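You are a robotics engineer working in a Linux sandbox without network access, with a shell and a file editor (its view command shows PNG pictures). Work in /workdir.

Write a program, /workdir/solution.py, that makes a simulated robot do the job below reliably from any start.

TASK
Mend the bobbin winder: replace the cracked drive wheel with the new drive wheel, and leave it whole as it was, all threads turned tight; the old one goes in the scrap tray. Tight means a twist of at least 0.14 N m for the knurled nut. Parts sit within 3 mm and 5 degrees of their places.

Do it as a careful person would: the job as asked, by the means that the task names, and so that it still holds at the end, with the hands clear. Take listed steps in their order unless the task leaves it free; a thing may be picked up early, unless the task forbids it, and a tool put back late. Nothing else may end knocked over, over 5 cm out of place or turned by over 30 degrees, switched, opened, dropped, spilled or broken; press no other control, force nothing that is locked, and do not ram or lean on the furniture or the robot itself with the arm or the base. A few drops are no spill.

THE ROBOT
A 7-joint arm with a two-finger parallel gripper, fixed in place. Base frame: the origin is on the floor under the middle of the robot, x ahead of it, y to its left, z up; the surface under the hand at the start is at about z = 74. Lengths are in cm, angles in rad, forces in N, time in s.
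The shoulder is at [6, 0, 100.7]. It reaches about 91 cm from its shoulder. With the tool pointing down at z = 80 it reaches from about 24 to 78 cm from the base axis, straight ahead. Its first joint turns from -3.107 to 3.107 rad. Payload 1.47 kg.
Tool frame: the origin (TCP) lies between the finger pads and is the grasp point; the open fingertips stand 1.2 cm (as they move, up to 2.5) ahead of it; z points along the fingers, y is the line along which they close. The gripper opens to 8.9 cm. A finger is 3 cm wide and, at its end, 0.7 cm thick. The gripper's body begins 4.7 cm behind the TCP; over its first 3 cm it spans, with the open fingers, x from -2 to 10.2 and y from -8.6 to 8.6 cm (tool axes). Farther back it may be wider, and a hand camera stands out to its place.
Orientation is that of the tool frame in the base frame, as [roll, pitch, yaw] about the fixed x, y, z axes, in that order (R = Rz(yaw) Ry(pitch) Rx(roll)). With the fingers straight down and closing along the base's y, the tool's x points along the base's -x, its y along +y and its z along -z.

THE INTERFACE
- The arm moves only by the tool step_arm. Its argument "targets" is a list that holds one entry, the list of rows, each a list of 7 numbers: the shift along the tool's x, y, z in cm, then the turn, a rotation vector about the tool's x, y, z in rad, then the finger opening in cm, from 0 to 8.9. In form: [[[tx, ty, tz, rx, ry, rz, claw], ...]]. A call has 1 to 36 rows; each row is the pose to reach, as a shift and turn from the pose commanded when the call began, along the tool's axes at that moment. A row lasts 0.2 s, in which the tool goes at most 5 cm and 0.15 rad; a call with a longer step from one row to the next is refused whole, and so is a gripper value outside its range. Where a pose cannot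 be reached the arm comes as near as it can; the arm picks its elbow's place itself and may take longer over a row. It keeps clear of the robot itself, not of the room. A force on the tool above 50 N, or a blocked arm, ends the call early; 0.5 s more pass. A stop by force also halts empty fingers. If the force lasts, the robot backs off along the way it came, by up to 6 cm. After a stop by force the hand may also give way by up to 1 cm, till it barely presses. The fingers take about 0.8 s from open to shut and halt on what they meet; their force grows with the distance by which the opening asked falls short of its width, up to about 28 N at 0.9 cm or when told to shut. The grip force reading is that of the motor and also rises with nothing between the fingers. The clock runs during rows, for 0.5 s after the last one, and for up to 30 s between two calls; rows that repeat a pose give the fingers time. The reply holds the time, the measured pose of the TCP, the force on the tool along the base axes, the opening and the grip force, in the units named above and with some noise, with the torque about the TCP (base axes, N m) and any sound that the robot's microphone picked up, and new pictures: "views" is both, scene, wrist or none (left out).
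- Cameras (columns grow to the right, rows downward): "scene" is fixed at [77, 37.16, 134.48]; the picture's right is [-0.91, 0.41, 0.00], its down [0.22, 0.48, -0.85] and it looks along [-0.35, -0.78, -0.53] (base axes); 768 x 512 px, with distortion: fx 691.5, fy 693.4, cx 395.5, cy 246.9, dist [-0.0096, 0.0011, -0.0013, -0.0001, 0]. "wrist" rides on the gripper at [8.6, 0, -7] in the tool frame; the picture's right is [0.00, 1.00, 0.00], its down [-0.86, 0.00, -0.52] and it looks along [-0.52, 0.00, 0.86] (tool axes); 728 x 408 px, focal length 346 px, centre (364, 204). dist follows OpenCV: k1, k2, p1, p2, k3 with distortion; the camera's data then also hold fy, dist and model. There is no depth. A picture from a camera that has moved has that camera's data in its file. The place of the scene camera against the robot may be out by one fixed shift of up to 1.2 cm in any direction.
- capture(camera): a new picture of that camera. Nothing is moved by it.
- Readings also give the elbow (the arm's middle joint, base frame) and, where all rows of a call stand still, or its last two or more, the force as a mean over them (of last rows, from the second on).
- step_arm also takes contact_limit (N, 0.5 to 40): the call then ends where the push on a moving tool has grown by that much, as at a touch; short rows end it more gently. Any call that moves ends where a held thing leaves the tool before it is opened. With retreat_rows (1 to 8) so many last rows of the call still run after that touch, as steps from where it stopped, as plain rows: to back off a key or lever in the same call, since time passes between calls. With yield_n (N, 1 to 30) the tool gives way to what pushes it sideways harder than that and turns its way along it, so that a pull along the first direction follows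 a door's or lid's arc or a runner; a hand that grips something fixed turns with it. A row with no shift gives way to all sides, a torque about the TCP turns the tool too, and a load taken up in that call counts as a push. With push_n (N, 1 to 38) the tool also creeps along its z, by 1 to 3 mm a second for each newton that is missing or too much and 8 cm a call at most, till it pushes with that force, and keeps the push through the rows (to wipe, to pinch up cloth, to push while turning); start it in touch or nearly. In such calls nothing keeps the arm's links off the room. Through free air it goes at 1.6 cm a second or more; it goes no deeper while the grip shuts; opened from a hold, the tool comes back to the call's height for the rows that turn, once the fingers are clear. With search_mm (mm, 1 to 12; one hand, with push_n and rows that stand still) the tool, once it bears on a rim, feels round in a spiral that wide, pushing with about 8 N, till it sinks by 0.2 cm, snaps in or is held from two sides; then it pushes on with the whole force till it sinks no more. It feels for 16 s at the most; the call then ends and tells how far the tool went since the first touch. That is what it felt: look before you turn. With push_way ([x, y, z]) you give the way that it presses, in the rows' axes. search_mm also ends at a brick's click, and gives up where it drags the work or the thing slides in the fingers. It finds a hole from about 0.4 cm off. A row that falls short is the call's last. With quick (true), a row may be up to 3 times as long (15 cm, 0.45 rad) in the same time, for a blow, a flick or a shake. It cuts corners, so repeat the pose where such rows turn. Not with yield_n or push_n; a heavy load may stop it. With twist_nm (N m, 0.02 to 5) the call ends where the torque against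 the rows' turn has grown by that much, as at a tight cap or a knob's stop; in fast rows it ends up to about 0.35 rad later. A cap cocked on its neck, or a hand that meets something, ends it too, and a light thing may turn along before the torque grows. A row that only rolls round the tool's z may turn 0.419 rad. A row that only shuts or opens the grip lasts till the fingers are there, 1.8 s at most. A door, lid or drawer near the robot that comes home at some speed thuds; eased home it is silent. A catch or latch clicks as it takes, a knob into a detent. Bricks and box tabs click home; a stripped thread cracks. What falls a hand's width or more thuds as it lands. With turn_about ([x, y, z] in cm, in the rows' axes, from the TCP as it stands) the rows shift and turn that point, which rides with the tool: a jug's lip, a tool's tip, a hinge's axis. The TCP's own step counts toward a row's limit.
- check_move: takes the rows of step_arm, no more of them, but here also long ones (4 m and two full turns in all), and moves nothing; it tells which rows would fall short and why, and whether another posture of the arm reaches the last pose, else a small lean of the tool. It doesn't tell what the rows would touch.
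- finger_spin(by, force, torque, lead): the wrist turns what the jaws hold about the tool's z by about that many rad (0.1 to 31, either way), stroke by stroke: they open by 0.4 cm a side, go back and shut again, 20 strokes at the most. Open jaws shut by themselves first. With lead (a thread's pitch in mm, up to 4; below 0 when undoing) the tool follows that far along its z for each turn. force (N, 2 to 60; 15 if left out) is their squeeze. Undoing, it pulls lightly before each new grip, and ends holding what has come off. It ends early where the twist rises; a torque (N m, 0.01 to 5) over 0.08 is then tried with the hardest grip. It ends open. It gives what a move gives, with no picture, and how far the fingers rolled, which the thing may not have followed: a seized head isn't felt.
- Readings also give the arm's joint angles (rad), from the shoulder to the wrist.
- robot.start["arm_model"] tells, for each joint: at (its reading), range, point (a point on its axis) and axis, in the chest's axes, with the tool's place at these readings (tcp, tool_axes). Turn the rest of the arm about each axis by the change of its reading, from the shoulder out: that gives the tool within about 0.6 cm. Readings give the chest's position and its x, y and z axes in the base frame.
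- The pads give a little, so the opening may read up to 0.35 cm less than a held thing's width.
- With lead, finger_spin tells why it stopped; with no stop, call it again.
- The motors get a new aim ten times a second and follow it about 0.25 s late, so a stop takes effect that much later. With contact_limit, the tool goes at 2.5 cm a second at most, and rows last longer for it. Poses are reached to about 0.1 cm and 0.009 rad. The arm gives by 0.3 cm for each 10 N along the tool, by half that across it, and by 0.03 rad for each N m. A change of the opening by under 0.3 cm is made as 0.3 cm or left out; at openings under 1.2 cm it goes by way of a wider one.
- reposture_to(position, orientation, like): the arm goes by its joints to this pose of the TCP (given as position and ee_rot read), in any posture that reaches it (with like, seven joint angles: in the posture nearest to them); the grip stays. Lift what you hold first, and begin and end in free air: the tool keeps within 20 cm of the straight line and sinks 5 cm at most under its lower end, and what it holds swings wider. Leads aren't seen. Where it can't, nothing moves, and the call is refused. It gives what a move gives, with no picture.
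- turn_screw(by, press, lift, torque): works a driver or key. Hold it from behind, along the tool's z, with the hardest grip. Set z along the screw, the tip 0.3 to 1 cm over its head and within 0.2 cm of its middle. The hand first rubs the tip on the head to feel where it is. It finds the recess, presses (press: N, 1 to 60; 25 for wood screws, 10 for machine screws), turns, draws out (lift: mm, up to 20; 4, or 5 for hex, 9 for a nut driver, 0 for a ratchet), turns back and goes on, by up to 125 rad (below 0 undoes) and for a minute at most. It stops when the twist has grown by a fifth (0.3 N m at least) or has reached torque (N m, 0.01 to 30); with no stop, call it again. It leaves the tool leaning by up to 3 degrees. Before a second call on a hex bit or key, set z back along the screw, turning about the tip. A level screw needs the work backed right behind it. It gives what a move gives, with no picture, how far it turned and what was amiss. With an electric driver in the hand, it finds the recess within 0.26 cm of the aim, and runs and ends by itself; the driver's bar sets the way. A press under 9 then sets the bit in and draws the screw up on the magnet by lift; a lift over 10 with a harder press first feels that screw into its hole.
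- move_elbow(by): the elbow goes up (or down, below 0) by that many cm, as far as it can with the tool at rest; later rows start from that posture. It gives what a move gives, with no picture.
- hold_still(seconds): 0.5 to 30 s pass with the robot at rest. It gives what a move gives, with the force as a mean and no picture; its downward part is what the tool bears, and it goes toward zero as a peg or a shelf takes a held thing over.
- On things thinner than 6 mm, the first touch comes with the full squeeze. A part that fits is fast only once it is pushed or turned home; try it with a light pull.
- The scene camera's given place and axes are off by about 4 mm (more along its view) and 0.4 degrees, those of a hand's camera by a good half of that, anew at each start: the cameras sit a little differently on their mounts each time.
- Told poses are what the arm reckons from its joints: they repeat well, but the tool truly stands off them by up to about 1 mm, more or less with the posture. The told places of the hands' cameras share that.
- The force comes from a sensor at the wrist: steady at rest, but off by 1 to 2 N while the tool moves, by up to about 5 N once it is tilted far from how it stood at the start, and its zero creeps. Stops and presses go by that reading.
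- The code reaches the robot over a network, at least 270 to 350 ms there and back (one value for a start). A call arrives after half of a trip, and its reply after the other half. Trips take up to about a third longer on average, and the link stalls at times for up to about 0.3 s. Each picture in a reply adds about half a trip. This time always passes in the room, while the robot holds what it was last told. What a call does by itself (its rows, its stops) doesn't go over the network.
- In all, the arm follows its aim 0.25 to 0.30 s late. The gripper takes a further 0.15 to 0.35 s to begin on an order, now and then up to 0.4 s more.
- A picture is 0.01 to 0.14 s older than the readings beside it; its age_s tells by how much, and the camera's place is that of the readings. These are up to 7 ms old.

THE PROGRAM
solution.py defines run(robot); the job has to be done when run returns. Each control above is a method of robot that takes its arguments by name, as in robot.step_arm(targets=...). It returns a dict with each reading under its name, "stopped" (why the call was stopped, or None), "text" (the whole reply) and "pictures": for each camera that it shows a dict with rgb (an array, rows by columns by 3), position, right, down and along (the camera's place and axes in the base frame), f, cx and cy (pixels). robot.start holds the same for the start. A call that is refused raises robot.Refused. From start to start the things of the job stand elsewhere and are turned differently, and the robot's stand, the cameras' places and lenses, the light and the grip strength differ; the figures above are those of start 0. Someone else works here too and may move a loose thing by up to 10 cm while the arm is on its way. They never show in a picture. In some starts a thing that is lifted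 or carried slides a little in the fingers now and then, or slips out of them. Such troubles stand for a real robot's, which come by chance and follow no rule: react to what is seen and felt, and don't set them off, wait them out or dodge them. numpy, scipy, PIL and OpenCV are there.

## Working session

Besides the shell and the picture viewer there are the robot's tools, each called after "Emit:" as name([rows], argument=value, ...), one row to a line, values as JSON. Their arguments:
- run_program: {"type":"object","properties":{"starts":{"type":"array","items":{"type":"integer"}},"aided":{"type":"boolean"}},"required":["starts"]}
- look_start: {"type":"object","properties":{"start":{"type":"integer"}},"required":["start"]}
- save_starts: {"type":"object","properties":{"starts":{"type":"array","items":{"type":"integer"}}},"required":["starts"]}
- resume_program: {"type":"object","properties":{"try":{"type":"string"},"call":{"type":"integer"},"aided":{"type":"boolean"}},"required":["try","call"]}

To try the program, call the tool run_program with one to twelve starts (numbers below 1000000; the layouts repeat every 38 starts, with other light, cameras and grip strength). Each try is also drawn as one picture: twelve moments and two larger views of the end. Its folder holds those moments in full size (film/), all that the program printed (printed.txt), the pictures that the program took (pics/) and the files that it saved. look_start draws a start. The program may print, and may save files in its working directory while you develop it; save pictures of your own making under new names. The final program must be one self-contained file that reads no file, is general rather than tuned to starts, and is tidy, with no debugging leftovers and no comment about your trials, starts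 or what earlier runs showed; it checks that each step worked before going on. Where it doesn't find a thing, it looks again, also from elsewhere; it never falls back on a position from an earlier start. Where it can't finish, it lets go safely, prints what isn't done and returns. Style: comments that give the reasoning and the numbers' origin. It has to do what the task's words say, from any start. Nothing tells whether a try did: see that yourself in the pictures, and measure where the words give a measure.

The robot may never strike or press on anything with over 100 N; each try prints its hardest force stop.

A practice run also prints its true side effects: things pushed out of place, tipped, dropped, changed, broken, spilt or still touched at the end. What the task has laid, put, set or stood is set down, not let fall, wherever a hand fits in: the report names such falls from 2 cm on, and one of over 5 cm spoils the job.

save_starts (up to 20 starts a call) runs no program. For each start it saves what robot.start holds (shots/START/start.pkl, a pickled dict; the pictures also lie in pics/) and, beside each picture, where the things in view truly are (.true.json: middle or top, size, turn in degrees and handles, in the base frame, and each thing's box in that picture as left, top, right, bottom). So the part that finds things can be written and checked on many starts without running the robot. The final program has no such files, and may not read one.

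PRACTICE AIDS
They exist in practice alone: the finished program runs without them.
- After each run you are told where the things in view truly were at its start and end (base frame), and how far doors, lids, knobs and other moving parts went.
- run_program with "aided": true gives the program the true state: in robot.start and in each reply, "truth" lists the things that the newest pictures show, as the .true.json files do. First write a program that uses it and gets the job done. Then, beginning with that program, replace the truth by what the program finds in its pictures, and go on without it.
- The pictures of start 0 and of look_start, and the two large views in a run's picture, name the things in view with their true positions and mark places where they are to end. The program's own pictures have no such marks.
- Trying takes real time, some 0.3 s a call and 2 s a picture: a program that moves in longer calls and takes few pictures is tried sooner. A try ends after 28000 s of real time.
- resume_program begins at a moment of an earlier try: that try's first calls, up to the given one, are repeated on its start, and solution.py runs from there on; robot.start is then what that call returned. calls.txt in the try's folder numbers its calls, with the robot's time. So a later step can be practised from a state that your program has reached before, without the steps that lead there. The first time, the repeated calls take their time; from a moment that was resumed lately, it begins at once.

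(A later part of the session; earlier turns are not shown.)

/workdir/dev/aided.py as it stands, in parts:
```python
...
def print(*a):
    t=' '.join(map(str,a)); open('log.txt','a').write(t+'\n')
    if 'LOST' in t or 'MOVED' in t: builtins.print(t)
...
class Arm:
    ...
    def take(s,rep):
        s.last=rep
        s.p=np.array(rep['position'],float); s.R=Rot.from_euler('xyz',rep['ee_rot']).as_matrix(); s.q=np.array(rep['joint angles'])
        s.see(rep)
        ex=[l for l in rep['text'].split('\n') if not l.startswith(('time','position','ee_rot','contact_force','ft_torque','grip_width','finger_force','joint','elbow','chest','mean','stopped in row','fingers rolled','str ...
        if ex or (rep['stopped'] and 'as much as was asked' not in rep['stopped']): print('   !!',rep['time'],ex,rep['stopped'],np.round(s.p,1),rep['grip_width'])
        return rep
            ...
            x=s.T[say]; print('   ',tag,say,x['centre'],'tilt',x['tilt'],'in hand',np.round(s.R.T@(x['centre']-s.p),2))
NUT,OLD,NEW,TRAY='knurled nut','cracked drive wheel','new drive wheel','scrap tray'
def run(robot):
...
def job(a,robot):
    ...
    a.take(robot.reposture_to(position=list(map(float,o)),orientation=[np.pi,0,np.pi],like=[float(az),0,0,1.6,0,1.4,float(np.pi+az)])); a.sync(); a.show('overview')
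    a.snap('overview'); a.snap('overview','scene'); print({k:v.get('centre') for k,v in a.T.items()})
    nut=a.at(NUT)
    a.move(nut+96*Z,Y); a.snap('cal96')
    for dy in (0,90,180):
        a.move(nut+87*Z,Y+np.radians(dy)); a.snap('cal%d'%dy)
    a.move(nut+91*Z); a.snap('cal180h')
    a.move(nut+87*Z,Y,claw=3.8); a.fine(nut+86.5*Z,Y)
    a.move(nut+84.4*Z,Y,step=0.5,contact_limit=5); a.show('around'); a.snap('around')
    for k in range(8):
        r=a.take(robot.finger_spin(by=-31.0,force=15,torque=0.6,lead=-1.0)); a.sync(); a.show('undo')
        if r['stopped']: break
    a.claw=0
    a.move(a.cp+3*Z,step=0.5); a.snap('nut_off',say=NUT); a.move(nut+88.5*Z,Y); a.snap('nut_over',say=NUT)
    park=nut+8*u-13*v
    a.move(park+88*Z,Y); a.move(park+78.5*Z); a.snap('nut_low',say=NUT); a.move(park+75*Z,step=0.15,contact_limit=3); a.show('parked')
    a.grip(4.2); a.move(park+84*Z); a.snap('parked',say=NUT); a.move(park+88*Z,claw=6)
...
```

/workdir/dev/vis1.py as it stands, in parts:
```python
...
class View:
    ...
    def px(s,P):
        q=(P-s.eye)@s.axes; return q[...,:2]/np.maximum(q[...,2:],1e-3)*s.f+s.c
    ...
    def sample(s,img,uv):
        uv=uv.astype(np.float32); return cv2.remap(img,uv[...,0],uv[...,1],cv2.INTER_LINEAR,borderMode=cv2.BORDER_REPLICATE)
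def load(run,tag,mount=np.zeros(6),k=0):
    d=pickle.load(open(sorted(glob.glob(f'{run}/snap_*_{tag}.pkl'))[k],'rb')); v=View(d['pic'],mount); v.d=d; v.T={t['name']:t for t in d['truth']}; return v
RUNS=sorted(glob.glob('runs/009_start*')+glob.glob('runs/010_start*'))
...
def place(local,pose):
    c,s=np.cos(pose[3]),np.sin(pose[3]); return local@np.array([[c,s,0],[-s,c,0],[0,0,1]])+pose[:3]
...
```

```bash
cd /workdir; cat > dev/c1.py <<'E'
import sys; sys.path.insert(0,'dev')
from vis1 import *
import json
from PIL import Image
np.set_printoptions(linewidth=200,suppress=True,precision=2)
u=np.array([-1,-1,0])/2**.5; w=np.array([1,-1,0])/2**.5
def lc(v):
    l=np.log(cv2.GaussianBlur(v.rgb.astype(np.float32),(0,0),1.2)+3); return np.dstack([l[...,0]-l[...,1],l[...,2]-l[...,1],l[...,1]])
tiles=[]
for n in range(38):
    st=pickle.load(open(f'shots/{n}/start.pkl','rb')); T={t['name']:t for t in (lambda j:j if isinstance(j,list) else j.get('things'))(json.load(open(f'shots/{n}/pics/000_scene.true.json')))}
    v=View(st['pictures']['scene']); L=lc(v)
    g=np.arange(0,90,0.4); X,Y=np.meshgrid(g,-g+10); P=np.dstack([X,Y,0*X+77]); uv=v.px(P)
    top=cv2.remap(v.rgb,uv[...,0].astype('f'),uv[...,1].astype('f'),cv2.INTER_LINEAR); tiles.append(top)
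    if 'bobbin winder' not in T: print(n,'no winder'); continue
    c=np.array(T['bobbin winder']['centre'])*[1,1,0]
    pts=np.array([c+a*u+b*w+78.5*Z for a in np.arange(-8,9) for b in np.arange(-4,5)])
    wood=np.array([c+a*u+b*w+74*Z for a in np.arange(-8,9) for b in np.arange(-22,-14)])
    a=np.median(v.sample(L,v.px(pts)[None])[0],0); b=np.median(v.sample(L,v.px(wood)[None])[0],0)
    print(n,st['position'],np.round(v.eye),np.round(st['pictures']['scene']['dist'][0],3) if 'dist' in st['pictures']['scene'] else '',a,b,a-b)
tiles+= [tiles[0]*0]*2
Image.fromarray(np.vstack([np.hstack(tiles[i:i+8]) for i in range(0,40,8)])).save('/tmp/a.png')
E
python dev/c1.py
```

```text
0 [11.35, -35.21, 100.93] [ 77.  37. 134.] -0.01 [-0.18 -0.11  4.81] [ 0.19 -0.26  4.73] [-0.37  0.15  0.08]
1 no winder
2 no winder
3 [23.6, -38.49, 104.42] [ 68.  10. 155.] -0.01 [-0.18 -0.03  4.76] [ 0.16 -0.17  4.63] [-0.34  0.14  0.13]
4 [46.0, -9.14, 109.68] [ 71.  25. 155.] -0.01 [-0.08 -0.16  4.8 ] [ 0.28 -0.31  4.68] [-0.36  0.15  0.12]
5 [42.42, -26.64, 101.93] [ 38.  22. 132.] -0.01 [-0.2  -0.07  4.79] [ 0.17 -0.21  4.8 ] [-0.37  0.14 -0.02]
6 [41.26, -20.94, 103.75] [ 87.  57. 157.] -0.01 [-0.11 -0.19  4.7 ] [ 0.26 -0.35  4.6 ] [-0.36  0.16  0.1 ]
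7 [40.12, -33.28, 108.64] [ 43.  37. 133.] -0.01 [-0.19 -0.11  4.38] [ 0.19 -0.28  4.29] [-0.38  0.17  0.09]
8 [44.51, -12.57, 104.37] [ 94.  35. 186.] -0.01 [-0.18 -0.06  4.65] [ 0.16 -0.2   4.48] [-0.34  0.14  0.17]
9 no winder
10 [44.4, -16.43, 104.82] [ 62.  61. 159.] -0.01 [-0.18 -0.11  4.63] [ 0.2  -0.27  4.48] [-0.38  0.16  0.14]
11 [29.95, -41.37, 104.11] [ 69.  36. 141.] -0.01 [-0.14 -0.16  4.44] [ 0.24 -0.32  4.42] [-0.38  0.16  0.03]
12 no winder
13 no winder
14 [43.96, -30.32, 103.38] [ 77.  24. 137.] -0.01 [-0.21 -0.07  4.73] [ 0.17 -0.24  4.42] [-0.38  0.17  0.31]
15 [25.11, -44.29, 103.6] [ 58.  30. 186.] -0.01 [-0.12 -0.19  4.75] [ 0.23 -0.33  4.69] [-0.35  0.14  0.06]
16 no winder
17 no winder
18 [37.54, -20.87, 107.62] [-10. -35. 160.] -0.01 [-0.16 -0.13  4.62] [ 0.18 -0.27  4.32] [-0.34  0.14  0.3 ]
19 no winder
20 [43.72, -30.7, 104.6] [ 39.  30. 187.] -0.01 [-0.15 -0.13  4.51] [ 0.22 -0.31  4.25] [-0.37  0.18  0.27]
21 no winder
22 [41.7, -33.36, 106.28] [ 29.  29. 141.] -0.01 [-0.16 -0.1   4.5 ] [ 0.23 -0.27  4.17] [-0.38  0.17  0.33]
23 no winder
24 [24.55, -41.72, 103.99] [ 37.   6. 157.] -0.01 [-0.21 -0.06  4.42] [ 0.15 -0.21  4.34] [-0.36  0.14  0.08]
25 [46.04, 5.0, 101.58] [ 51.  20. 156.] -0.01 [-0.09 -0.13  4.57] [ 0.05 -0.05  5.44] [-0.14 -0.07 -0.88]
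26 [41.89, -19.64, 103.64] [ 77.  40. 169.] -0.01 [-0.12 -0.17  4.35] [ 0.25 -0.33  4.29] [-0.37  0.16  0.06]
27 [18.01, -40.57, 107.68] [ 31.  57. 158.] -0.01 [-0.14 -0.12  4.69] [ 0.24 -0.26  4.62] [-0.37  0.14  0.07]
28 no winder
29 [36.6, -28.33, 111.34] [ 85.  14. 150.] -0.01 [-0.13 -0.09  4.83] [ 0.23 -0.25  4.49] [-0.36  0.16  0.34]
30 no winder
31 [35.43, -17.75, 111.75] [ 63.  23. 143.] -0.01 [-0.08 -0.2   4.58] [ 0.29 -0.36  4.5 ] [-0.37  0.16  0.08]
32 [46.72, -3.22, 105.32] [ 61.  49. 173.] -0.01 [-0.19 -0.07  4.72] [ 0.16 -0.2   4.61] [-0.35  0.13  0.11]
33 [41.4, -33.77, 107.26] [ 48.   6. 155.] -0.01 [-0.06 -0.15  4.58] [ 0.28 -0.3   4.43] [-0.35  0.15  0.15]
34 [42.19, -17.61, 105.45] [ 52.  29. 134.] -0.01 [-0.12 -0.14  4.63] [ 0.26 -0.28  4.49] [-0.37  0.14  0.14]
35 no winder
36 [44.71, -12.01, 106.34] [ -7. -38. 151.] -0.01 [-0.17 -0.12  4.74] [ 0.18 -0.25  4.67] [-0.35  0.13  0.07]
37 no winder
```

View /tmp/a.png

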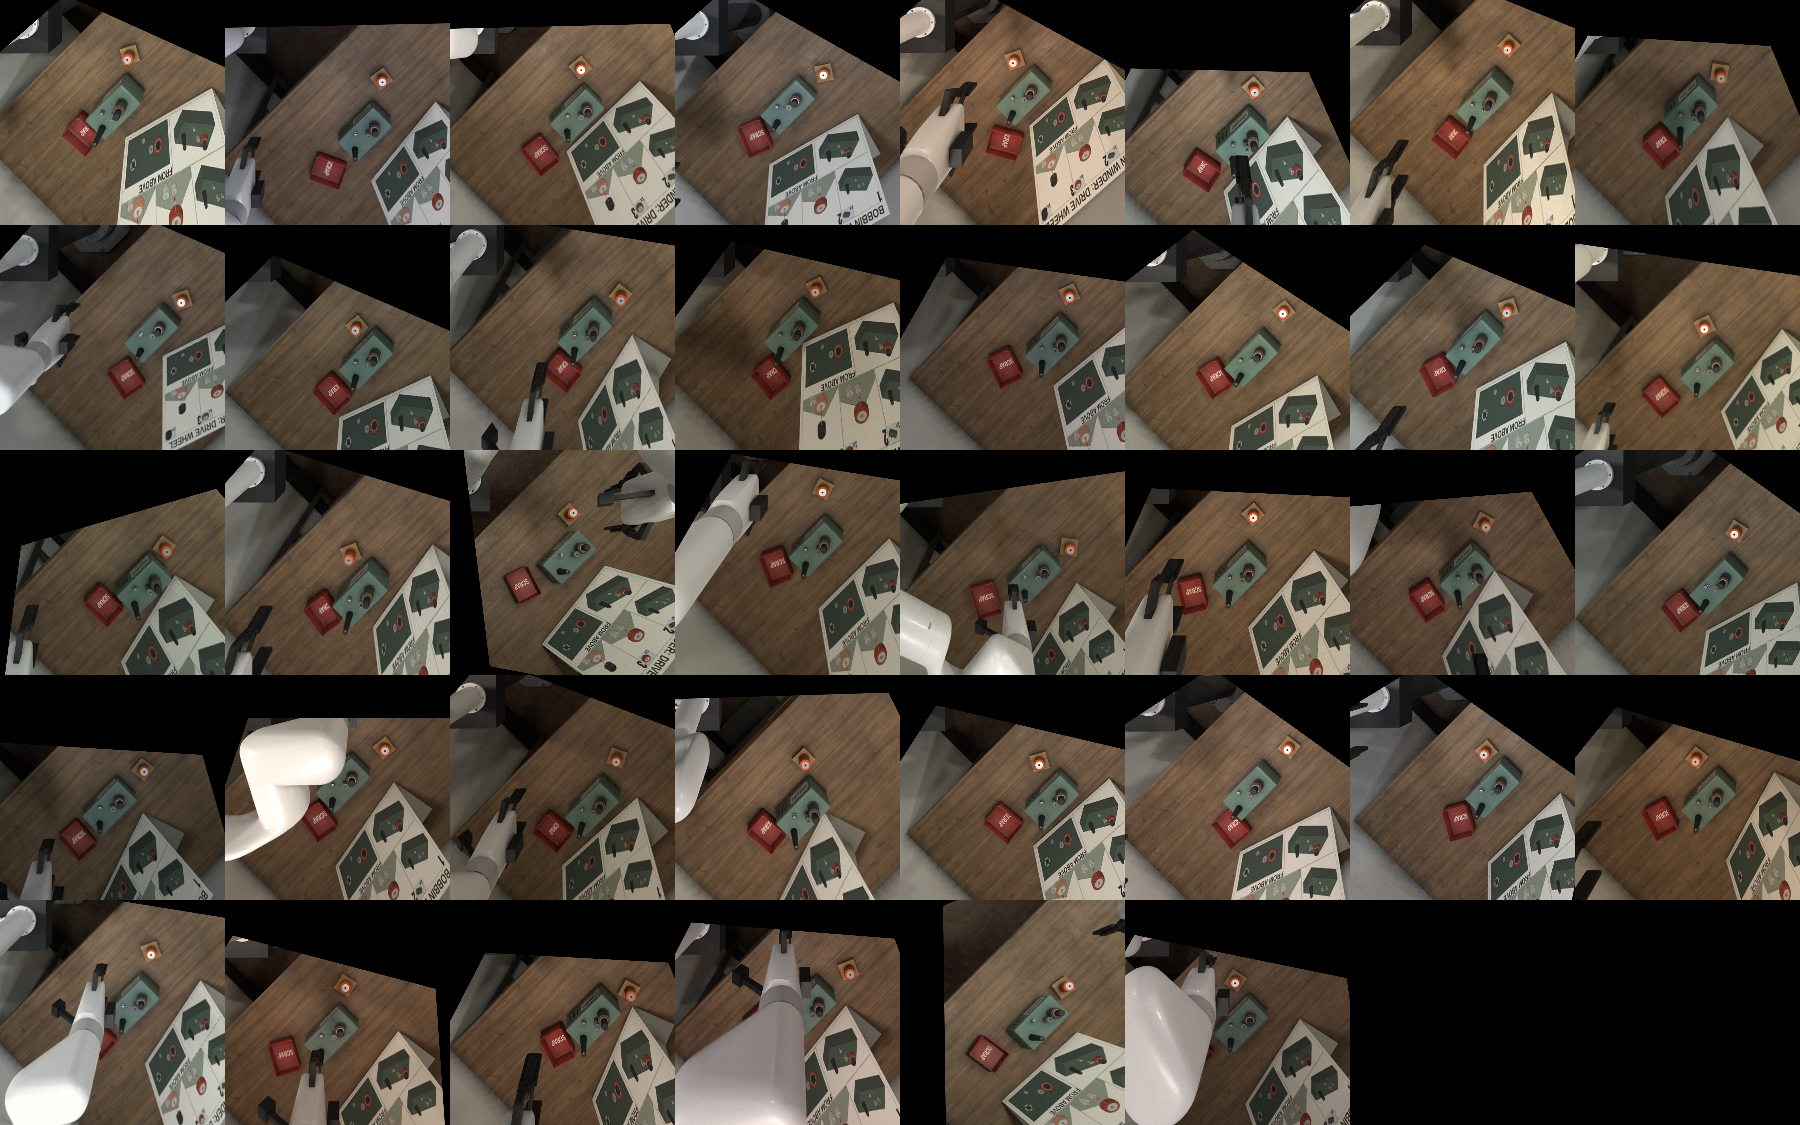

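```bash
cd /workdir; cat > dev/c2.py <<'E'
import sys; sys.path.insert(0,'dev')
from vis1 import *
from PIL import Image
np.set_printoptions(linewidth=220,suppress=True,precision=2)
u=np.array([-1,-1,0])/2**.5; w=np.array([1,-1,0])/2**.5
def lc(v):
    l=np.log(cv2.GaussianBlur(v.rgb.astype(np.float32),(0,0),1.5)+3); return np.dstack([l[...,0]-l[...,1],l[...,2]-l[...,1],l[...,1]])
tiles=[]
for run in RUNS:
    v=load(run,'overview'); L=lc(v); warm=(L[...,0]-L[...,1]>0.25)&(L[...,2]>3.6); wood=np.median(L[warm],0); D=L-wood
    def at(P): 
        q=v.px(np.array(P,float)); q=q[(q>0).all(1)&(q<[728,408]).all(1)]
        return np.median(v.sample(D,q[None])[0],0) if len(q) else np.zeros(3)
    c=np.array(v.T['bobbin winder']['centre'])*[1,1,0]; t=np.array(v.T['scrap tray']['centre'])*[1,1,0]; n=np.array(v.T['new drive wheel']['centre'])*[1,1,0]; k=np.array(v.T['knurled nut']['centre'])*[1,1,0]
    ring=lambda r:np.array([[r*np.cos(a),r*np.sin(a),0] for a in np.arange(0,6.28,.3)])
    print(run[-7:],'wood',wood,'wind',at([c+a*u+b*w+78.5*Z for a in np.arange(-8,9) for b in np.arange(-4,5)]),'tray',at(t+ring(3.5)+74.4*Z),'or',at(n+ring(1.85)+77.5*Z),'hub',at(n+ring(1)+77.5*Z),'blk',at(n+ring(3.1)+75*Z),'nut',at(k+ring(.5)+83.4*Z),'old',at(k+ring(1.85)+81.6*Z))
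    tiles.append(np.hstack([v.rgb,np.clip(128+np.dstack([D[...,0]*250,D[...,2]*100,D[...,1]*250]),0,255).astype(np.uint8)])[::,::])
im=np.vstack([np.hstack(tiles[i:i+2]) for i in range(0,16,2)])
Image.fromarray(im).resize((im.shape[1]*6//10,im.shape[0]*6//10),Image.LANCZOS).save('/tmp/a.png')
E
python dev/c2.py
```

```text
_start1 wood [ 0.18 -0.16  4.57] wind [-0.34  0.15  0.33] tray [ 0.4   0.19 -0.17] or [ 0.3  -0.04  0.21] hub [-0.16  0.15  0.96] blk [ 0.05 -0.1   0.2 ] nut [-0.2   0.23 -0.28] old [-0.08  0.13 -0.1 ]
start24 wood [ 0.2  -0.25  4.15] wind [-0.35  0.15  0.35] tray [ 0.38  0.18 -0.12] or [ 0.3  -0.04  0.25] hub [-0.18  0.22  0.96] blk [ 0.06 -0.1   0.22] nut [-0.2   0.24 -0.24] old [-0.06  0.12 -0.05]
start30 wood [ 0.16 -0.19  4.35] wind [-0.35  0.14  0.34] tray [ 0.39  0.17 -0.13] or [ 0.31 -0.09  0.23] hub [-0.18  0.21  0.92] blk [ 0.05 -0.09  0.22] nut [-0.21  0.22 -0.24] old [-0.12  0.15  0.  ]
_start5 wood [ 0.16 -0.19  4.65] wind [-0.33  0.14  0.37] tray [ 0.37  0.18 -0.04] or [ 0.4  -0.13  0.17] hub [-0.17  0.19  0.86] blk [ 0.05 -0.11  0.24] nut [-0.19  0.23 -0.26] old [-0.06  0.1  -0.06]
_start7 wood [ 0.21 -0.25  4.45] wind [-0.33  0.12  0.29] tray [ 0.41  0.16 -0.18] or [ 0.26 -0.06  0.22] hub [-0.17  0.2   0.95] blk [ 0.07 -0.12  0.19] nut [-0.2   0.21 -0.27] old [-0.13  0.14 -0.05]
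_start8 wood [ 0.19 -0.23  4.45] wind [-0.33  0.14  0.37] tray [ 0.43  0.18 -0.2 ] or [ 0.38 -0.13  0.22] hub [-0.15  0.18  0.76] blk [ 0.06 -0.11  0.26] nut [-0.19  0.22 -0.22] old [-0.07  0.12 -0.04]
start40 wood [ 0.23 -0.27  4.53] wind [-0.33  0.13  0.38] tray [ 0.41  0.16 -0.09] or [ 0.33 -0.08  0.21] hub [-0.18  0.22  0.84] blk [ 0.06 -0.11  0.28] nut [-0.19  0.21 -0.26] old [-0.11  0.13  0.04]
start42 wood [ 0.22 -0.25  4.36] wind [-0.35  0.13  0.24] tray [ 0.51  0.15 -0.35] or [ 0.27 -0.11  0.2 ] hub [-0.18  0.21  0.9 ] blk [ 0.06 -0.09  0.21] nut [-0.21  0.2  -0.34] old [-0.14  0.14 -0.03]
start47 wood [ 0.14 -0.25  4.47] wind [-0.34  0.15  0.34] tray [ 0.37  0.18 -0.09] or [ 0.33 -0.12  0.14] hub [-0.18  0.23  0.89] blk [ 0.05 -0.08  0.16] nut [-0.2   0.24 -0.29] old [-0.09  0.14 -0.05]
start50 wood [ 0.24 -0.28  4.62] wind [-0.32  0.14  0.32] tray [ 0.34  0.16 -0.08] or [ 0.2  -0.01  0.23] hub [-0.17  0.26  0.82] blk [ 0.04 -0.1   0.19] nut [-0.19  0.22 -0.28] old [-0.11  0.12 -0.15]
start54 wood [ 0.19 -0.24  4.64] wind [-0.33  0.13  0.29] tray [ 0.32  0.17 -0.04] or [ 0.36 -0.11  0.18] hub [-0.16  0.21  0.77] blk [ 0.05 -0.1   0.17] nut [-0.2   0.22 -0.33] old [-0.09  0.12 -0.19]
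start55 wood [ 0.24 -0.26  4.44] wind [-0.32  0.14  0.39] tray [0.29 0.18 0.01] or [ 0.37 -0.15  0.19] hub [-0.21  0.24  0.9 ] blk [ 0.03 -0.09  0.31] nut [-0.2   0.23 -0.26] old [-0.13  0.13  0.04]
start56 wood [ 0.22 -0.24  4.47] wind [-0.33  0.14  0.33] tray [ 0.35  0.18 -0.07] or [ 0.26 -0.06  0.19] hub [-0.16  0.19  0.91] blk [ 0.06 -0.1   0.21] nut [-0.2   0.22 -0.28] old [-0.09  0.14 -0.08]
start58 wood [ 0.22 -0.26  4.55] wind [-0.33  0.14  0.35] tray [ 0.31  0.17 -0.02] or [ 0.09 -0.04  0.16] hub [0.05 0.14 0.37] blk [ 0.07 -0.12  0.19] nut [-0.24  0.19 -0.23] old [-0.17  0.15  0.18]
start72 wood [ 0.2  -0.25  4.2 ] wind [-0.34  0.14  0.25] tray [ 0.43  0.17 -0.25] or [ 0.37 -0.08  0.2 ] hub [-0.14  0.2   0.83] blk [ 0.06 -0.11  0.19] nut [-0.19  0.22 -0.29] old [-0.08  0.11 -0.21]
start74 wood [ 0.2  -0.22  4.44] wind [-0.33  0.13  0.31] tray [ 0.37  0.16 -0.08] or [ 0.24 -0.06  0.15] hub [-0.17  0.21  0.69] blk [ 0.07 -0.12  0.18] nut [-0.19  0.21 -0.31] old [-0.1   0.13 -0.03]
```

View /tmp/a.png

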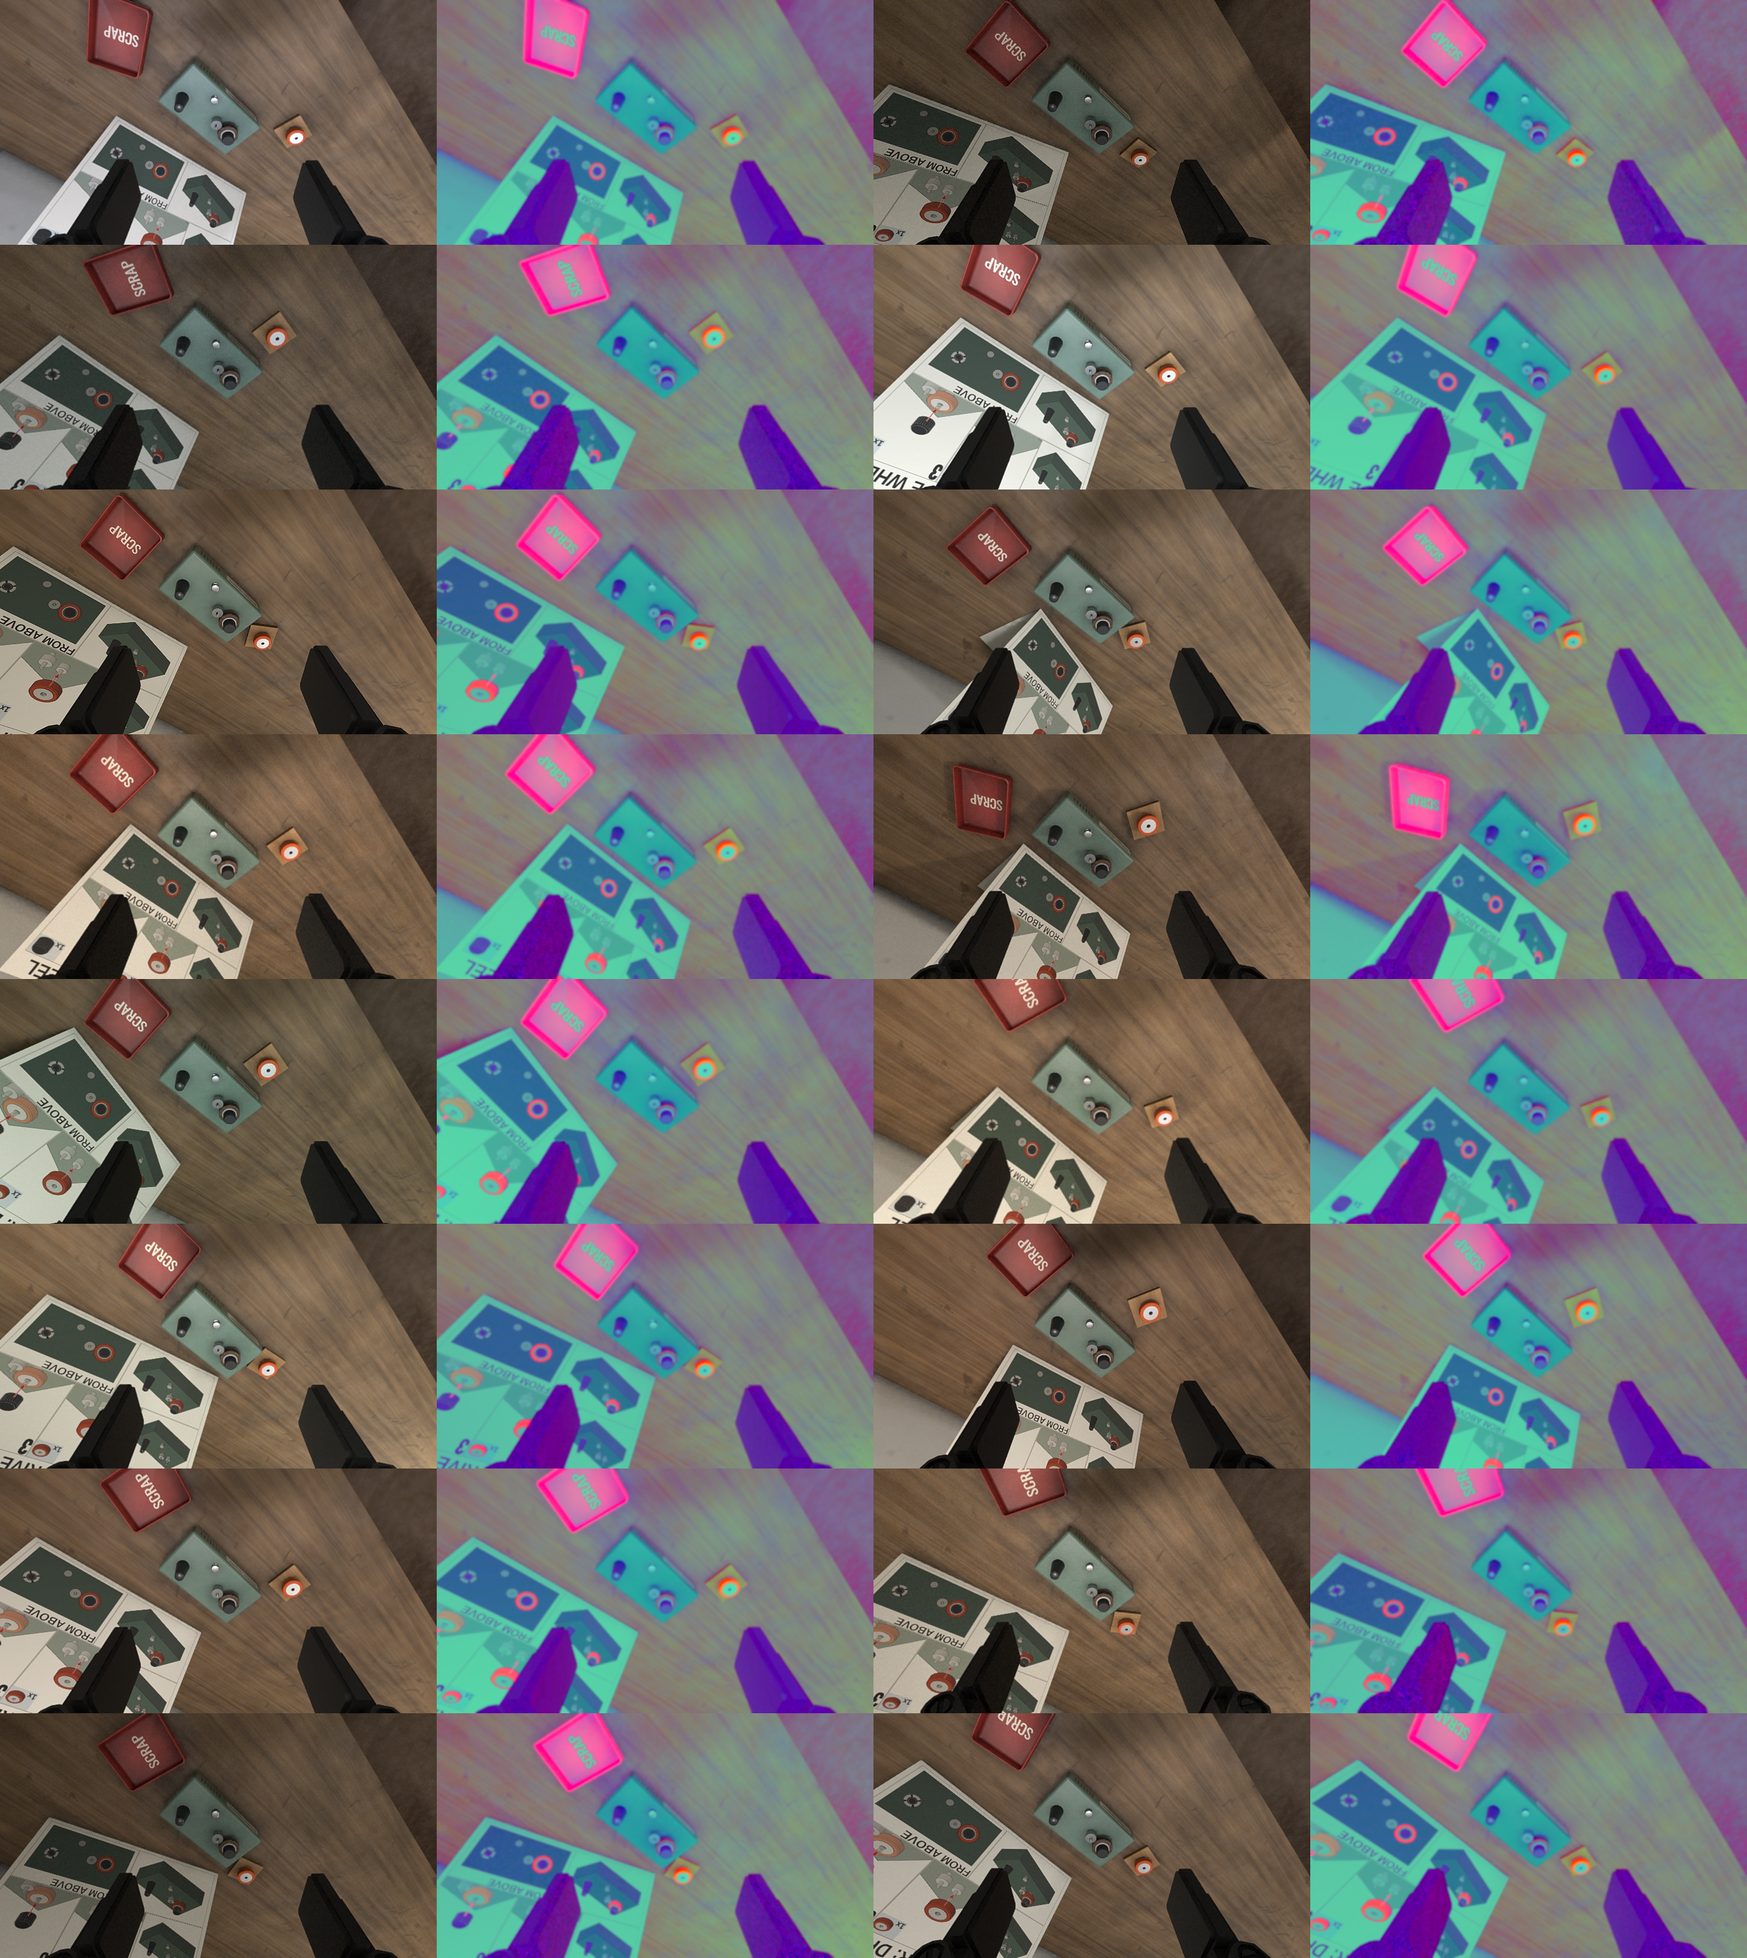

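```bash
cd /workdir; cat > dev/z2.py <<'E'
import sys; sys.path.insert(0,'dev')
from vis1 import *
from PIL import Image
M=pickle.load(open('dev/mounts.pkl','rb'))
run='runs/010_start54'; y=M[run]; nut=load(run,'cal0').T['knurled nut']['centre']; pose=np.array([nut[0]+y[6],nut[1]+y[7],74,np.radians(225)])
def ring(x,yy,z,r): a=np.linspace(0,6.28,40); return np.c_[x+r*np.cos(a),yy+r*np.sin(a),0*a+z]
def rect(x0,x1,y0,y1,z): t=np.linspace(0,1,40); return np.vstack([np.c_[x0+(x1-x0)*t,0*t+yy,0*t+z] for yy in (y0,y1)]+[np.c_[0*t+xx,y0+(y1-y0)*t,0*t+z] for xx in (x0,x1)])
C=[rect(-5,15,-5.5,5.5,4.3),ring(7,-3,5.7,.9),ring(7,-3,4.5,.9),ring(11.5,2,10,1),ring(11.5,2,4.5,1.6)]
ims=[]
for tag in ('cal90','cal96','nut88','cal180h','left_tray','new_up'):
    v=load(run,tag,y[:6]); im=cv2.resize(np.clip(255*(v.rgb/255.)**0.7,0,255).astype(np.uint8),None,fx=1.3,fy=1.3)
    for c in C:
        for q in v.px(place(c,pose)):
            if abs(q).max()<3000: cv2.circle(im,tuple(int(x) for x in (q+.5)*1.3),1,(255,255,0),-1)
    ims.append(im)
Image.fromarray(np.vstack([np.hstack(ims[i:i+2]) for i in (0,2,4)])).save('/tmp/a.png')
E
python dev/z2.py
```

```text
(no output)
```

View /tmp/a.png

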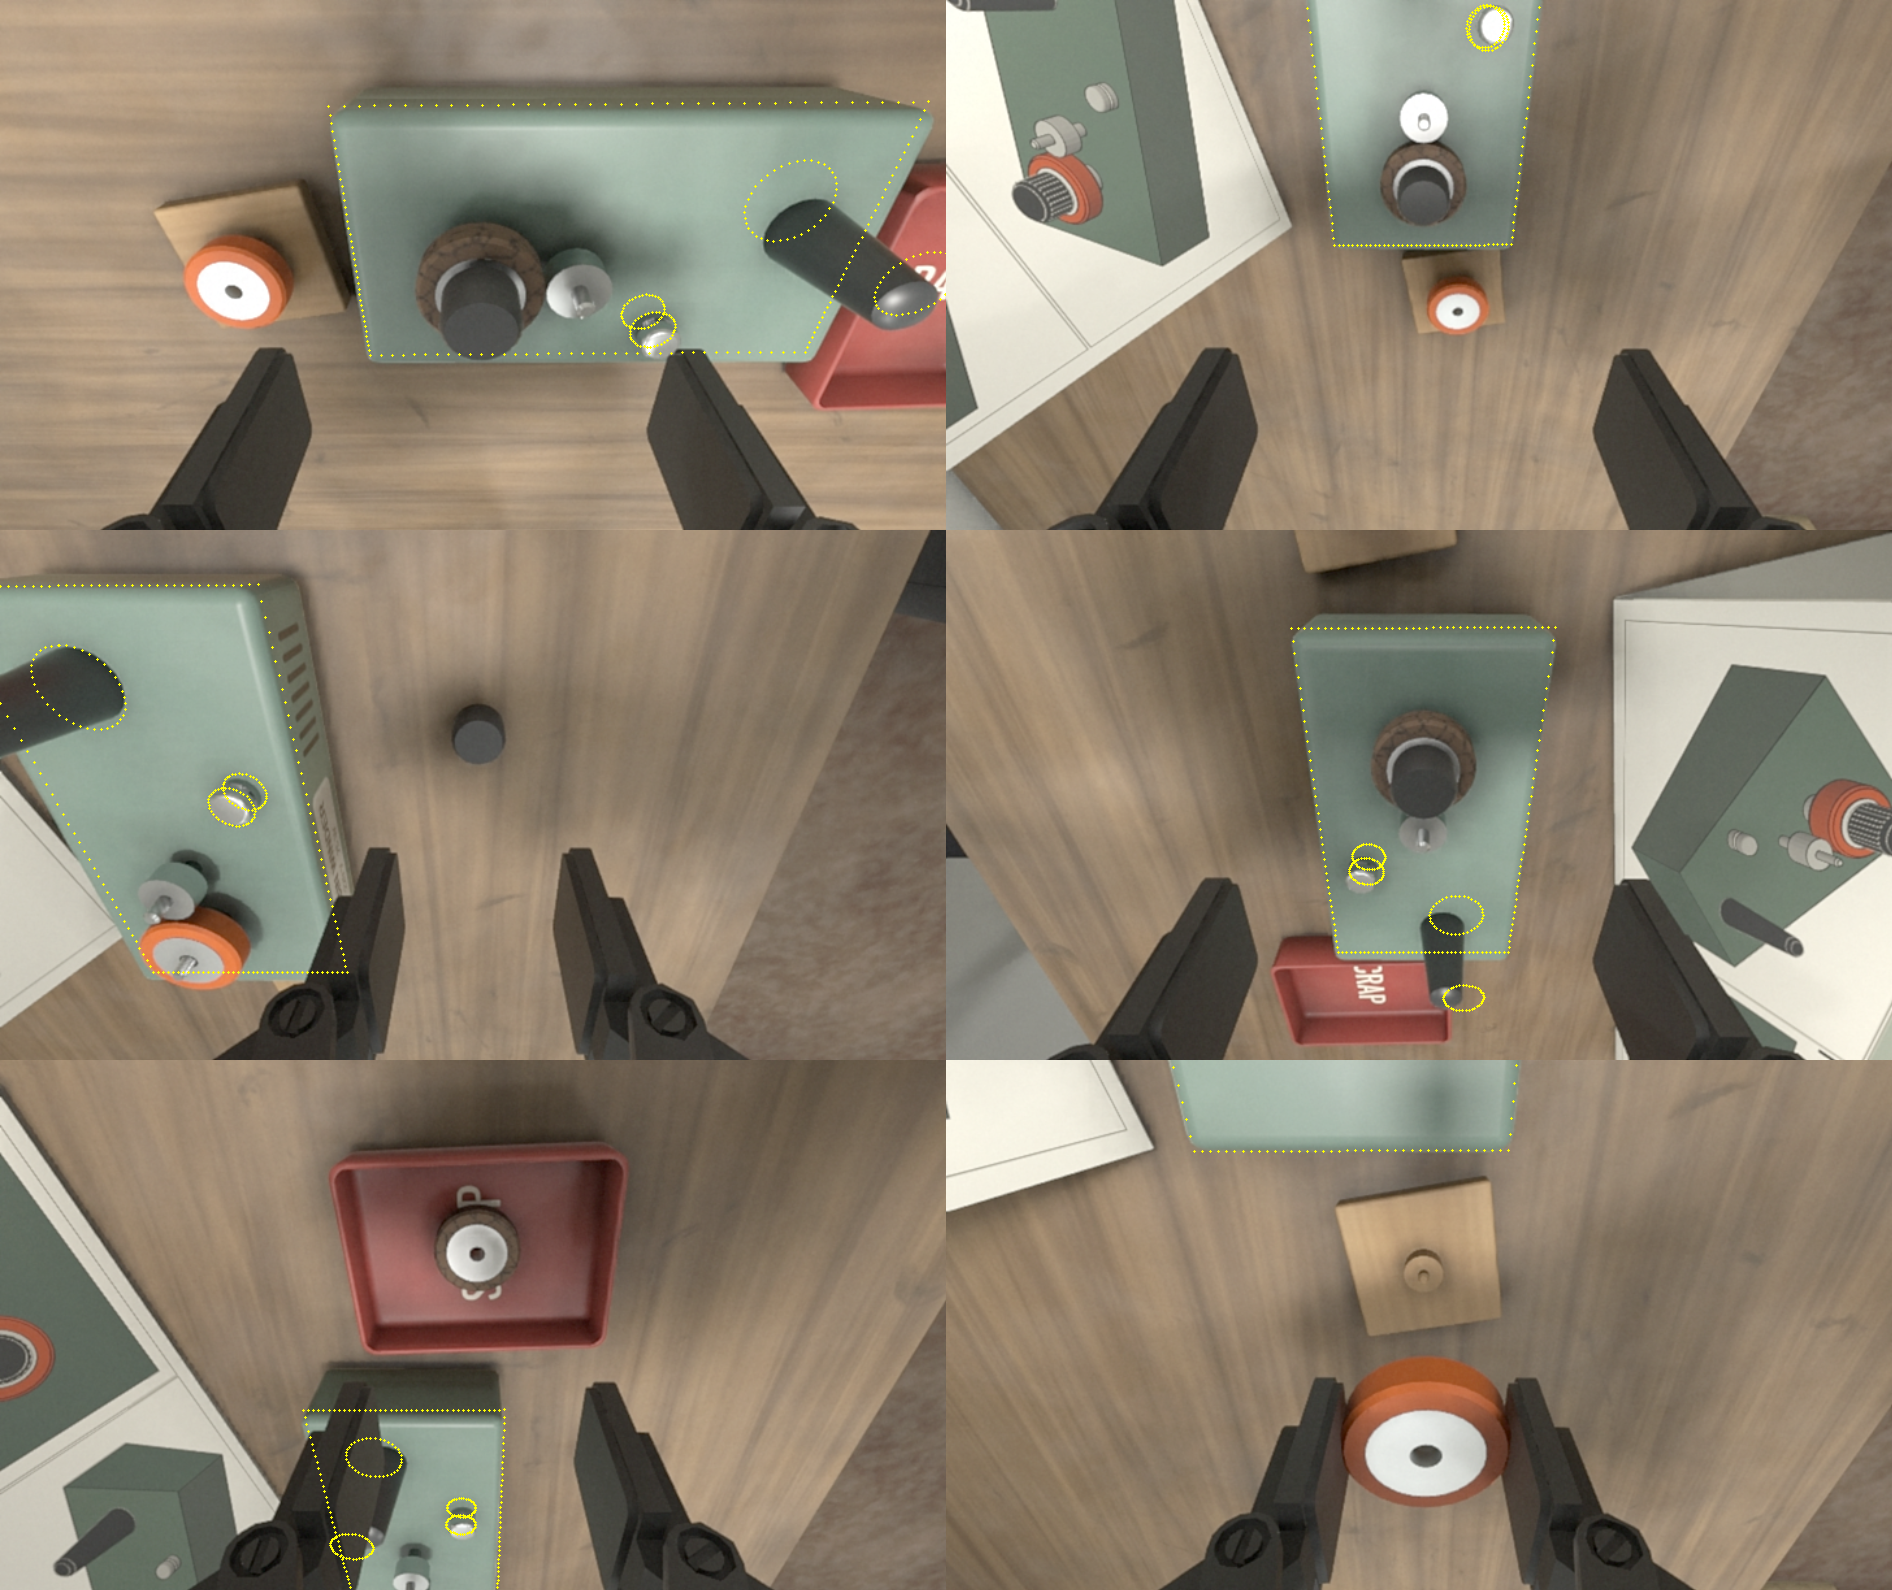

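```bash
cd /workdir; cat > dev/main.py <<'E'
"""Mend the bobbin winder: swap its cracked drive wheel for the new one.

The nut is spun off and set aside, the cracked wheel is laid in the scrap
tray, the new wheel is slid onto the stud and the nut is spun back on, tight.
Every part is looked for just before it is needed and every step is checked by
sight or touch, so a part that was moved or has slipped is simply fetched anew.

Lengths are in cm and angles in rad. A pose is (x, y, z, heading) in the base
frame. Sizes and colours of the things were measured in wrist pictures.
"""
from collections import namedtuple

import cv2
import numpy as np
from scipy.optimize import least_squares
from scipy.spatial.transform import Rotation

UP = np.array([0.0, 0.0, 1.0])
TRIES = 5                   # attempts at any one step

# ------------------------------------------------------------------ the things

# A shape is a set of level circles ("rims": x, z, radius, side) that show as
# edges, and of upright cylinders ("solids": x, bottom, top, radius) that may
# hide them. Of a cylinder's outline the camera sees the near half of the lower
# rim and the far half of the upper one; the rims lie a chamfer off the faces.
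Shape = namedtuple('Shape', 'rims solids')
NEAR, WHOLE, FAR = 1, 0, -1


def stack(*layers):
    """One shape from (shape, height) pairs."""
    return Shape([(x, z + h, r, side) for shape, h in layers for x, z, r, side in shape.rims],
                 [(x, lo + h, hi + h, r) for shape, h in layers for x, lo, hi, r in shape.solids])


# Loose parts have their origin in the middle of the underside.
WHEEL_SHAPE = Shape([(0, 1.4, 1.51, WHOLE), (0, 1.18, 2.18, FAR), (0, 0.18, 2.18, NEAR)],
                    [(0, 0, 1.4, 2.2)])
NUT_SHAPE = Shape([(0, 1.69, 1.19, FAR), (0, 0.08, 1.27, NEAR)], [(0, 0, 1.8, 1.27)])

Part = namedtuple('Part', 'name shape width height')
NUT = Part('knurled nut', NUT_SHAPE, 2.5, 1.8)
OLD = Part('cracked drive wheel', WHEEL_SHAPE, 4.4, 1.4)
NEW = Part('new drive wheel', WHEEL_SHAPE, 4.4, 1.4)

# The winder's origin is where its stud leaves the collar that the wheel sits
# on; its x runs through the bobbin spindle, which the wheel drives.
SEAT = 6.2                  # the collar's top over the table
STUD = 2.3                  # the stud's top over the collar
CASE_SIZE, CASE_MIDDLE, CASE_TOP = (20.0, 11.0), 5.0, 5.0
SPINDLE = Shape([(3.37, 1.1, 1.1, WHOLE)], [(3.37, -1.0, 1.1, 1.1), (3.37, 1.1, STUD, 0.32)])
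COLLAR = Shape([(0, 0, 0.9, WHOLE)], [(0, 0, STUD, 0.32)])
BARE = stack((SPINDLE, 0), (COLLAR, 0))
WITH_WHEEL = stack((SPINDLE, 0), (WHEEL_SHAPE, 0))
COMPLETE = stack((WITH_WHEEL, 0), (NUT_SHAPE, OLD.height))
# What stands on the case (x, y, top over the collar, radius).
POSTS = {'stud': (0, 0, STUD, 0.9), 'spindle': (3.37, 0, STUD, 1.1),
         'button': (7.0, -3.0, 0.5, 1.0), 'cone': (11.6, 1.2, 3.8, 1.3)}

TRAY_SIZE, TRAY_RIM, TRAY_FLOOR = (13.0, 10.0), 3.0, 0.4
BLOCK_RADIUS, BLOCK_TOP, PEG_SEAT = 4.2, 1.0, 2.1   # the new wheel's stand

# Heights of the TCP over the table.
TRAVEL = 15.0               # a held part passes 2 cm over the cone, the winder's highest point
OVERVIEW = 36.0             # the fingertips pass 7 cm over the leaflet's ridge


class Unfinished(Exception):
    """The job cannot be carried on."""


class Setback(Exception):
    """An attempt has failed, but the step may be tried again."""


def level(heading):
    return np.array([np.cos(heading), np.sin(heading), 0.0])


def place(points, pose):
    """From a thing's own frame to the base frame."""
    return np.asarray(points, float) @ Rotation.from_rotvec(pose[3] * UP).as_matrix().T + pose[:3]


def unplace(points, pose):
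    return (np.asarray(points, float) - pose[:3]) @ Rotation.from_rotvec(pose[3] * UP).as_matrix()


def circle(x, y, z, radius, count=24):
    angle = np.linspace(0, 2 * np.pi, count, endpoint=False)
    return np.c_[x + radius * np.cos(angle), y + radius * np.sin(angle), np.full(count, float(z))]


def rectangle(x, size, z):
    run, ends = np.linspace(-0.5, 0.5, 41), np.full(41, 0.5)
    xy = np.vstack([np.c_[run, ends], np.c_[run, -ends], np.c_[ends, run], np.c_[-ends, run]])
    return np.c_[xy * size + [x, 0], np.full(len(xy), float(z))]


def apart(a, b):
    """Distance as seen from above."""
    return np.linalg.norm(np.asarray(a)[..., :2] - np.asarray(b)[..., :2], axis=-1)


def wrapped(angle):
    return (angle + np.pi) % (2 * np.pi) - np.pi


# ---------------------------------------------------------------------- seeing

class View:
    """A picture with its camera, and its colours relative to the table's wood."""

    def __init__(self, picture, mount=np.zeros(6)):
        left, _, right = np.linalg.svd(np.array([picture[k] for k in ('right', 'down', 'along')]).T)
        self.told = np.array(picture['position'], float), left @ right
        self.focal, self.centre = picture['f'], np.array([picture['cx'], picture['cy']])
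        self.remount(mount)
        rgb = picture['rgb'].astype(np.float32)
        self.size = np.array(rgb.shape[1::-1])
        # The square root evens out the grain between dark and bright places.
        self.tone = cv2.GaussianBlur(np.sqrt(rgb + 4), (0, 0), 0.8)
        # Log ratios do not change with brightness, and taking off the wood's
        # own (the prevailing warm colour) cancels the cast of lamp and camera.
        r, g, b = np.moveaxis(np.log(cv2.GaussianBlur(rgb, (0, 0), 1.2) + 3), 2, 0)
        colour = np.dstack([r - g, b - g, g])
        warm = (r - b > 0.25) & (r - g < 0.4) & (g > 3.6)
        self.colour = colour - np.median(colour[warm] if warm.any() else colour[0], axis=0)
        red, blue, light = np.moveaxis(self.colour, 2, 0)
        # Typical (red, blue, light): winder (-0.33, 0.14, 0.3), tray (0.4, 0.17,
        # -0.1), paper (-0.16, 0.14, 0.9); the fingers are darker than -1.
        self.wood = (abs(red) < 0.1) & (abs(blue) < 0.1) & (light > -1)
        self.teal = (red < -0.26) & (light > -0.9)
        self.crimson = (red > 0.2) & (blue > 0.05) & (light > -1)
        self.paper = (red > -0.26) & (red < -0.08) & (blue > 0.05) & (light > 0.45)

    def remount(self, mount):
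        """Correct the told camera by a shift and a turn along its own axes."""
        eye, axes = self.told
        self.eye = eye + axes @ mount[:3]
        self.axes = axes @ Rotation.from_rotvec(mount[3:]).as_matrix()

    def project(self, points):
        seen = (points - self.eye) @ self.axes
        return seen[..., :2] / np.maximum(seen[..., 2:], 1e-3) * self.focal + self.centre

    def on_plane(self, pixels, z):
        rays = np.insert((pixels - self.centre) / self.focal, 2, 1.0, axis=-1) @ self.axes.T
        return self.eye + rays * (z - self.eye[2]) / np.minimum(rays[..., 2:], -1e-3)

    def shows(self, pixels, margin=3):
        return ((pixels >= margin) & (pixels < self.size - 1 - margin)).all(axis=-1)

    @staticmethod
    def sample(image, pixels):
        grid = pixels.reshape(-1, pixels.shape[-2], 2).astype(np.float32)
        values = cv2.remap(image.astype(np.float32, copy=False), grid, None, cv2.INTER_LINEAR,
                           borderMode=cv2.BORDER_REPLICATE)
        return values.reshape(pixels.shape[:-1] + image.shape[2:])

    def contrast(self, pixels, normals):
        """Change of colour across the given pixels, along the given directions."""
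        step = self.sample(self.tone, pixels + normals) - self.sample(self.tone, pixels - normals)
        return np.linalg.norm(step, axis=-1)

    def colour_at(self, points):
        return np.median(self.sample(self.colour, self.project(points)), axis=0)

    def patches(self, mask, z, least):
        """Convex outlines of the mask's patches of over `least` cm2 on the plane z."""
        clean = cv2.morphologyEx(mask.astype(np.uint8), cv2.MORPH_OPEN, np.ones((3, 3), np.uint8))
        for contour in cv2.findContours(clean, cv2.RETR_EXTERNAL, cv2.CHAIN_APPROX_SIMPLE)[0]:
            pixels = cv2.convexHull(contour)[:, 0]
            if cv2.contourArea(contour) > 200:
                points = self.on_plane(pixels, z)
                area = cv2.contourArea(points[:, :2].astype(np.float32))
                if area > least:
                    yield pixels, points, area

    def filled(self, outlines):
        mask = np.zeros(self.size[::-1], np.uint8)
        for pixels in outlines:
            cv2.fillConvexPoly(mask, pixels, 1)
        return mask

    def leaflet(self, table):
        """Mask of the leaflet, with the drawings on it that look like the real things."""
        return self.filled(pixels for pixels, _, _ in self.patches(self.paper, table, 60))


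def box_around(points):
    """Pose (x along the long side) and size of the tightest rectangle."""
    (x, y), size, degrees = cv2.minAreaRect(points[:, :2].astype(np.float32))
    heading = np.radians(degrees) + (np.pi / 2 if size[1] > size[0] else 0)
    return np.array([x, y, points[0, 2], heading]), np.array([max(size), min(size)])


def case_in(view, table):
    """The winder's case: the teal patch with wood around it (drawings have paper)."""
    best, best_score = None, 0
    for pixels, points, area in view.patches(view.teal, table + CASE_TOP, 40):
        inside = view.filled([pixels])
        around = cv2.dilate(inside, np.ones((21, 21), np.uint8)) > inside
        on_wood = view.wood[around].mean() if around.any() else 0
        score = on_wood * min(area, np.prod(CASE_SIZE))
        if on_wood > 0.25 and area < 3 * np.prod(CASE_SIZE) and score > best_score:
            best, best_score = box_around(points)[0], score
    return best


def tray_in(view, table):
    """The tray's pose and whether all of it is in view, or (None, False)."""
    found = [patch for patch in view.patches(view.crimson, table + TRAY_RIM, 30)
             if patch[2] < 2 * np.prod(TRAY_SIZE)]
    if not found:
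        return None, False
    pose, size = box_around(max(found, key=lambda patch: patch[2])[1])
    return pose - np.r_[TRAY_RIM * UP, 0], bool(np.all(abs(size - TRAY_SIZE) < 1.2))


def visible_rims(view, shape, pose):
    """Points of the shape's rims that the camera sees, their pixels and edge normals."""
    eye = unplace(view.eye, pose)
    points, tangents = [], []
    for x, z, radius, side in shape.rims:
        rim = circle(x, 0, z, radius, int(24 + 24 * radius))
        outward = (rim - [x, 0, z]) / radius
        keep = side * np.sum(outward * (eye - rim), axis=1) >= 0
        for solid_x, bottom, top, solid_radius in shape.solids:
            if top > z + 0.3 and not (solid_x == x and bottom < z):
                climb = (np.linspace(max(bottom, z), top, 6) - z) / (eye[2] - z)
                sight_lines = rim[:, None] + climb[:, None] * (eye - rim)[:, None]
                keep &= apart(sight_lines, [solid_x, 0]).min(axis=1) > solid_radius + 0.1
        points.append(rim[keep])
        tangents.append(np.cross(UP, outward[keep]))
    points, tangents = np.vstack(points), np.vstack(tangents)
    pixels = view.project(place(points, pose))
    along = view.project(place(points + 0.01 * tangents, pose)) - pixels
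    normals = np.c_[-along[:, 1], along[:, 0]]
    return points, pixels, normals / (np.linalg.norm(normals, axis=1, keepdims=True) + 1e-9)


class Edges:
    """The strongest edges within `reach` pixels of where a shape's rims should be."""

    def __init__(self, view, shape, pose, reach):
        points, pixels, normals = visible_rims(view, shape, pose)
        steps = np.arange(-reach, reach + 0.01, 0.25)
        profile = view.contrast(pixels[:, None] + steps[:, None] * normals[:, None], normals[:, None])
        peak, strength = profile.argmax(axis=1), profile.max(axis=1)
        crest = np.clip(profile - 0.7 * strength[:, None], 1e-9, None)
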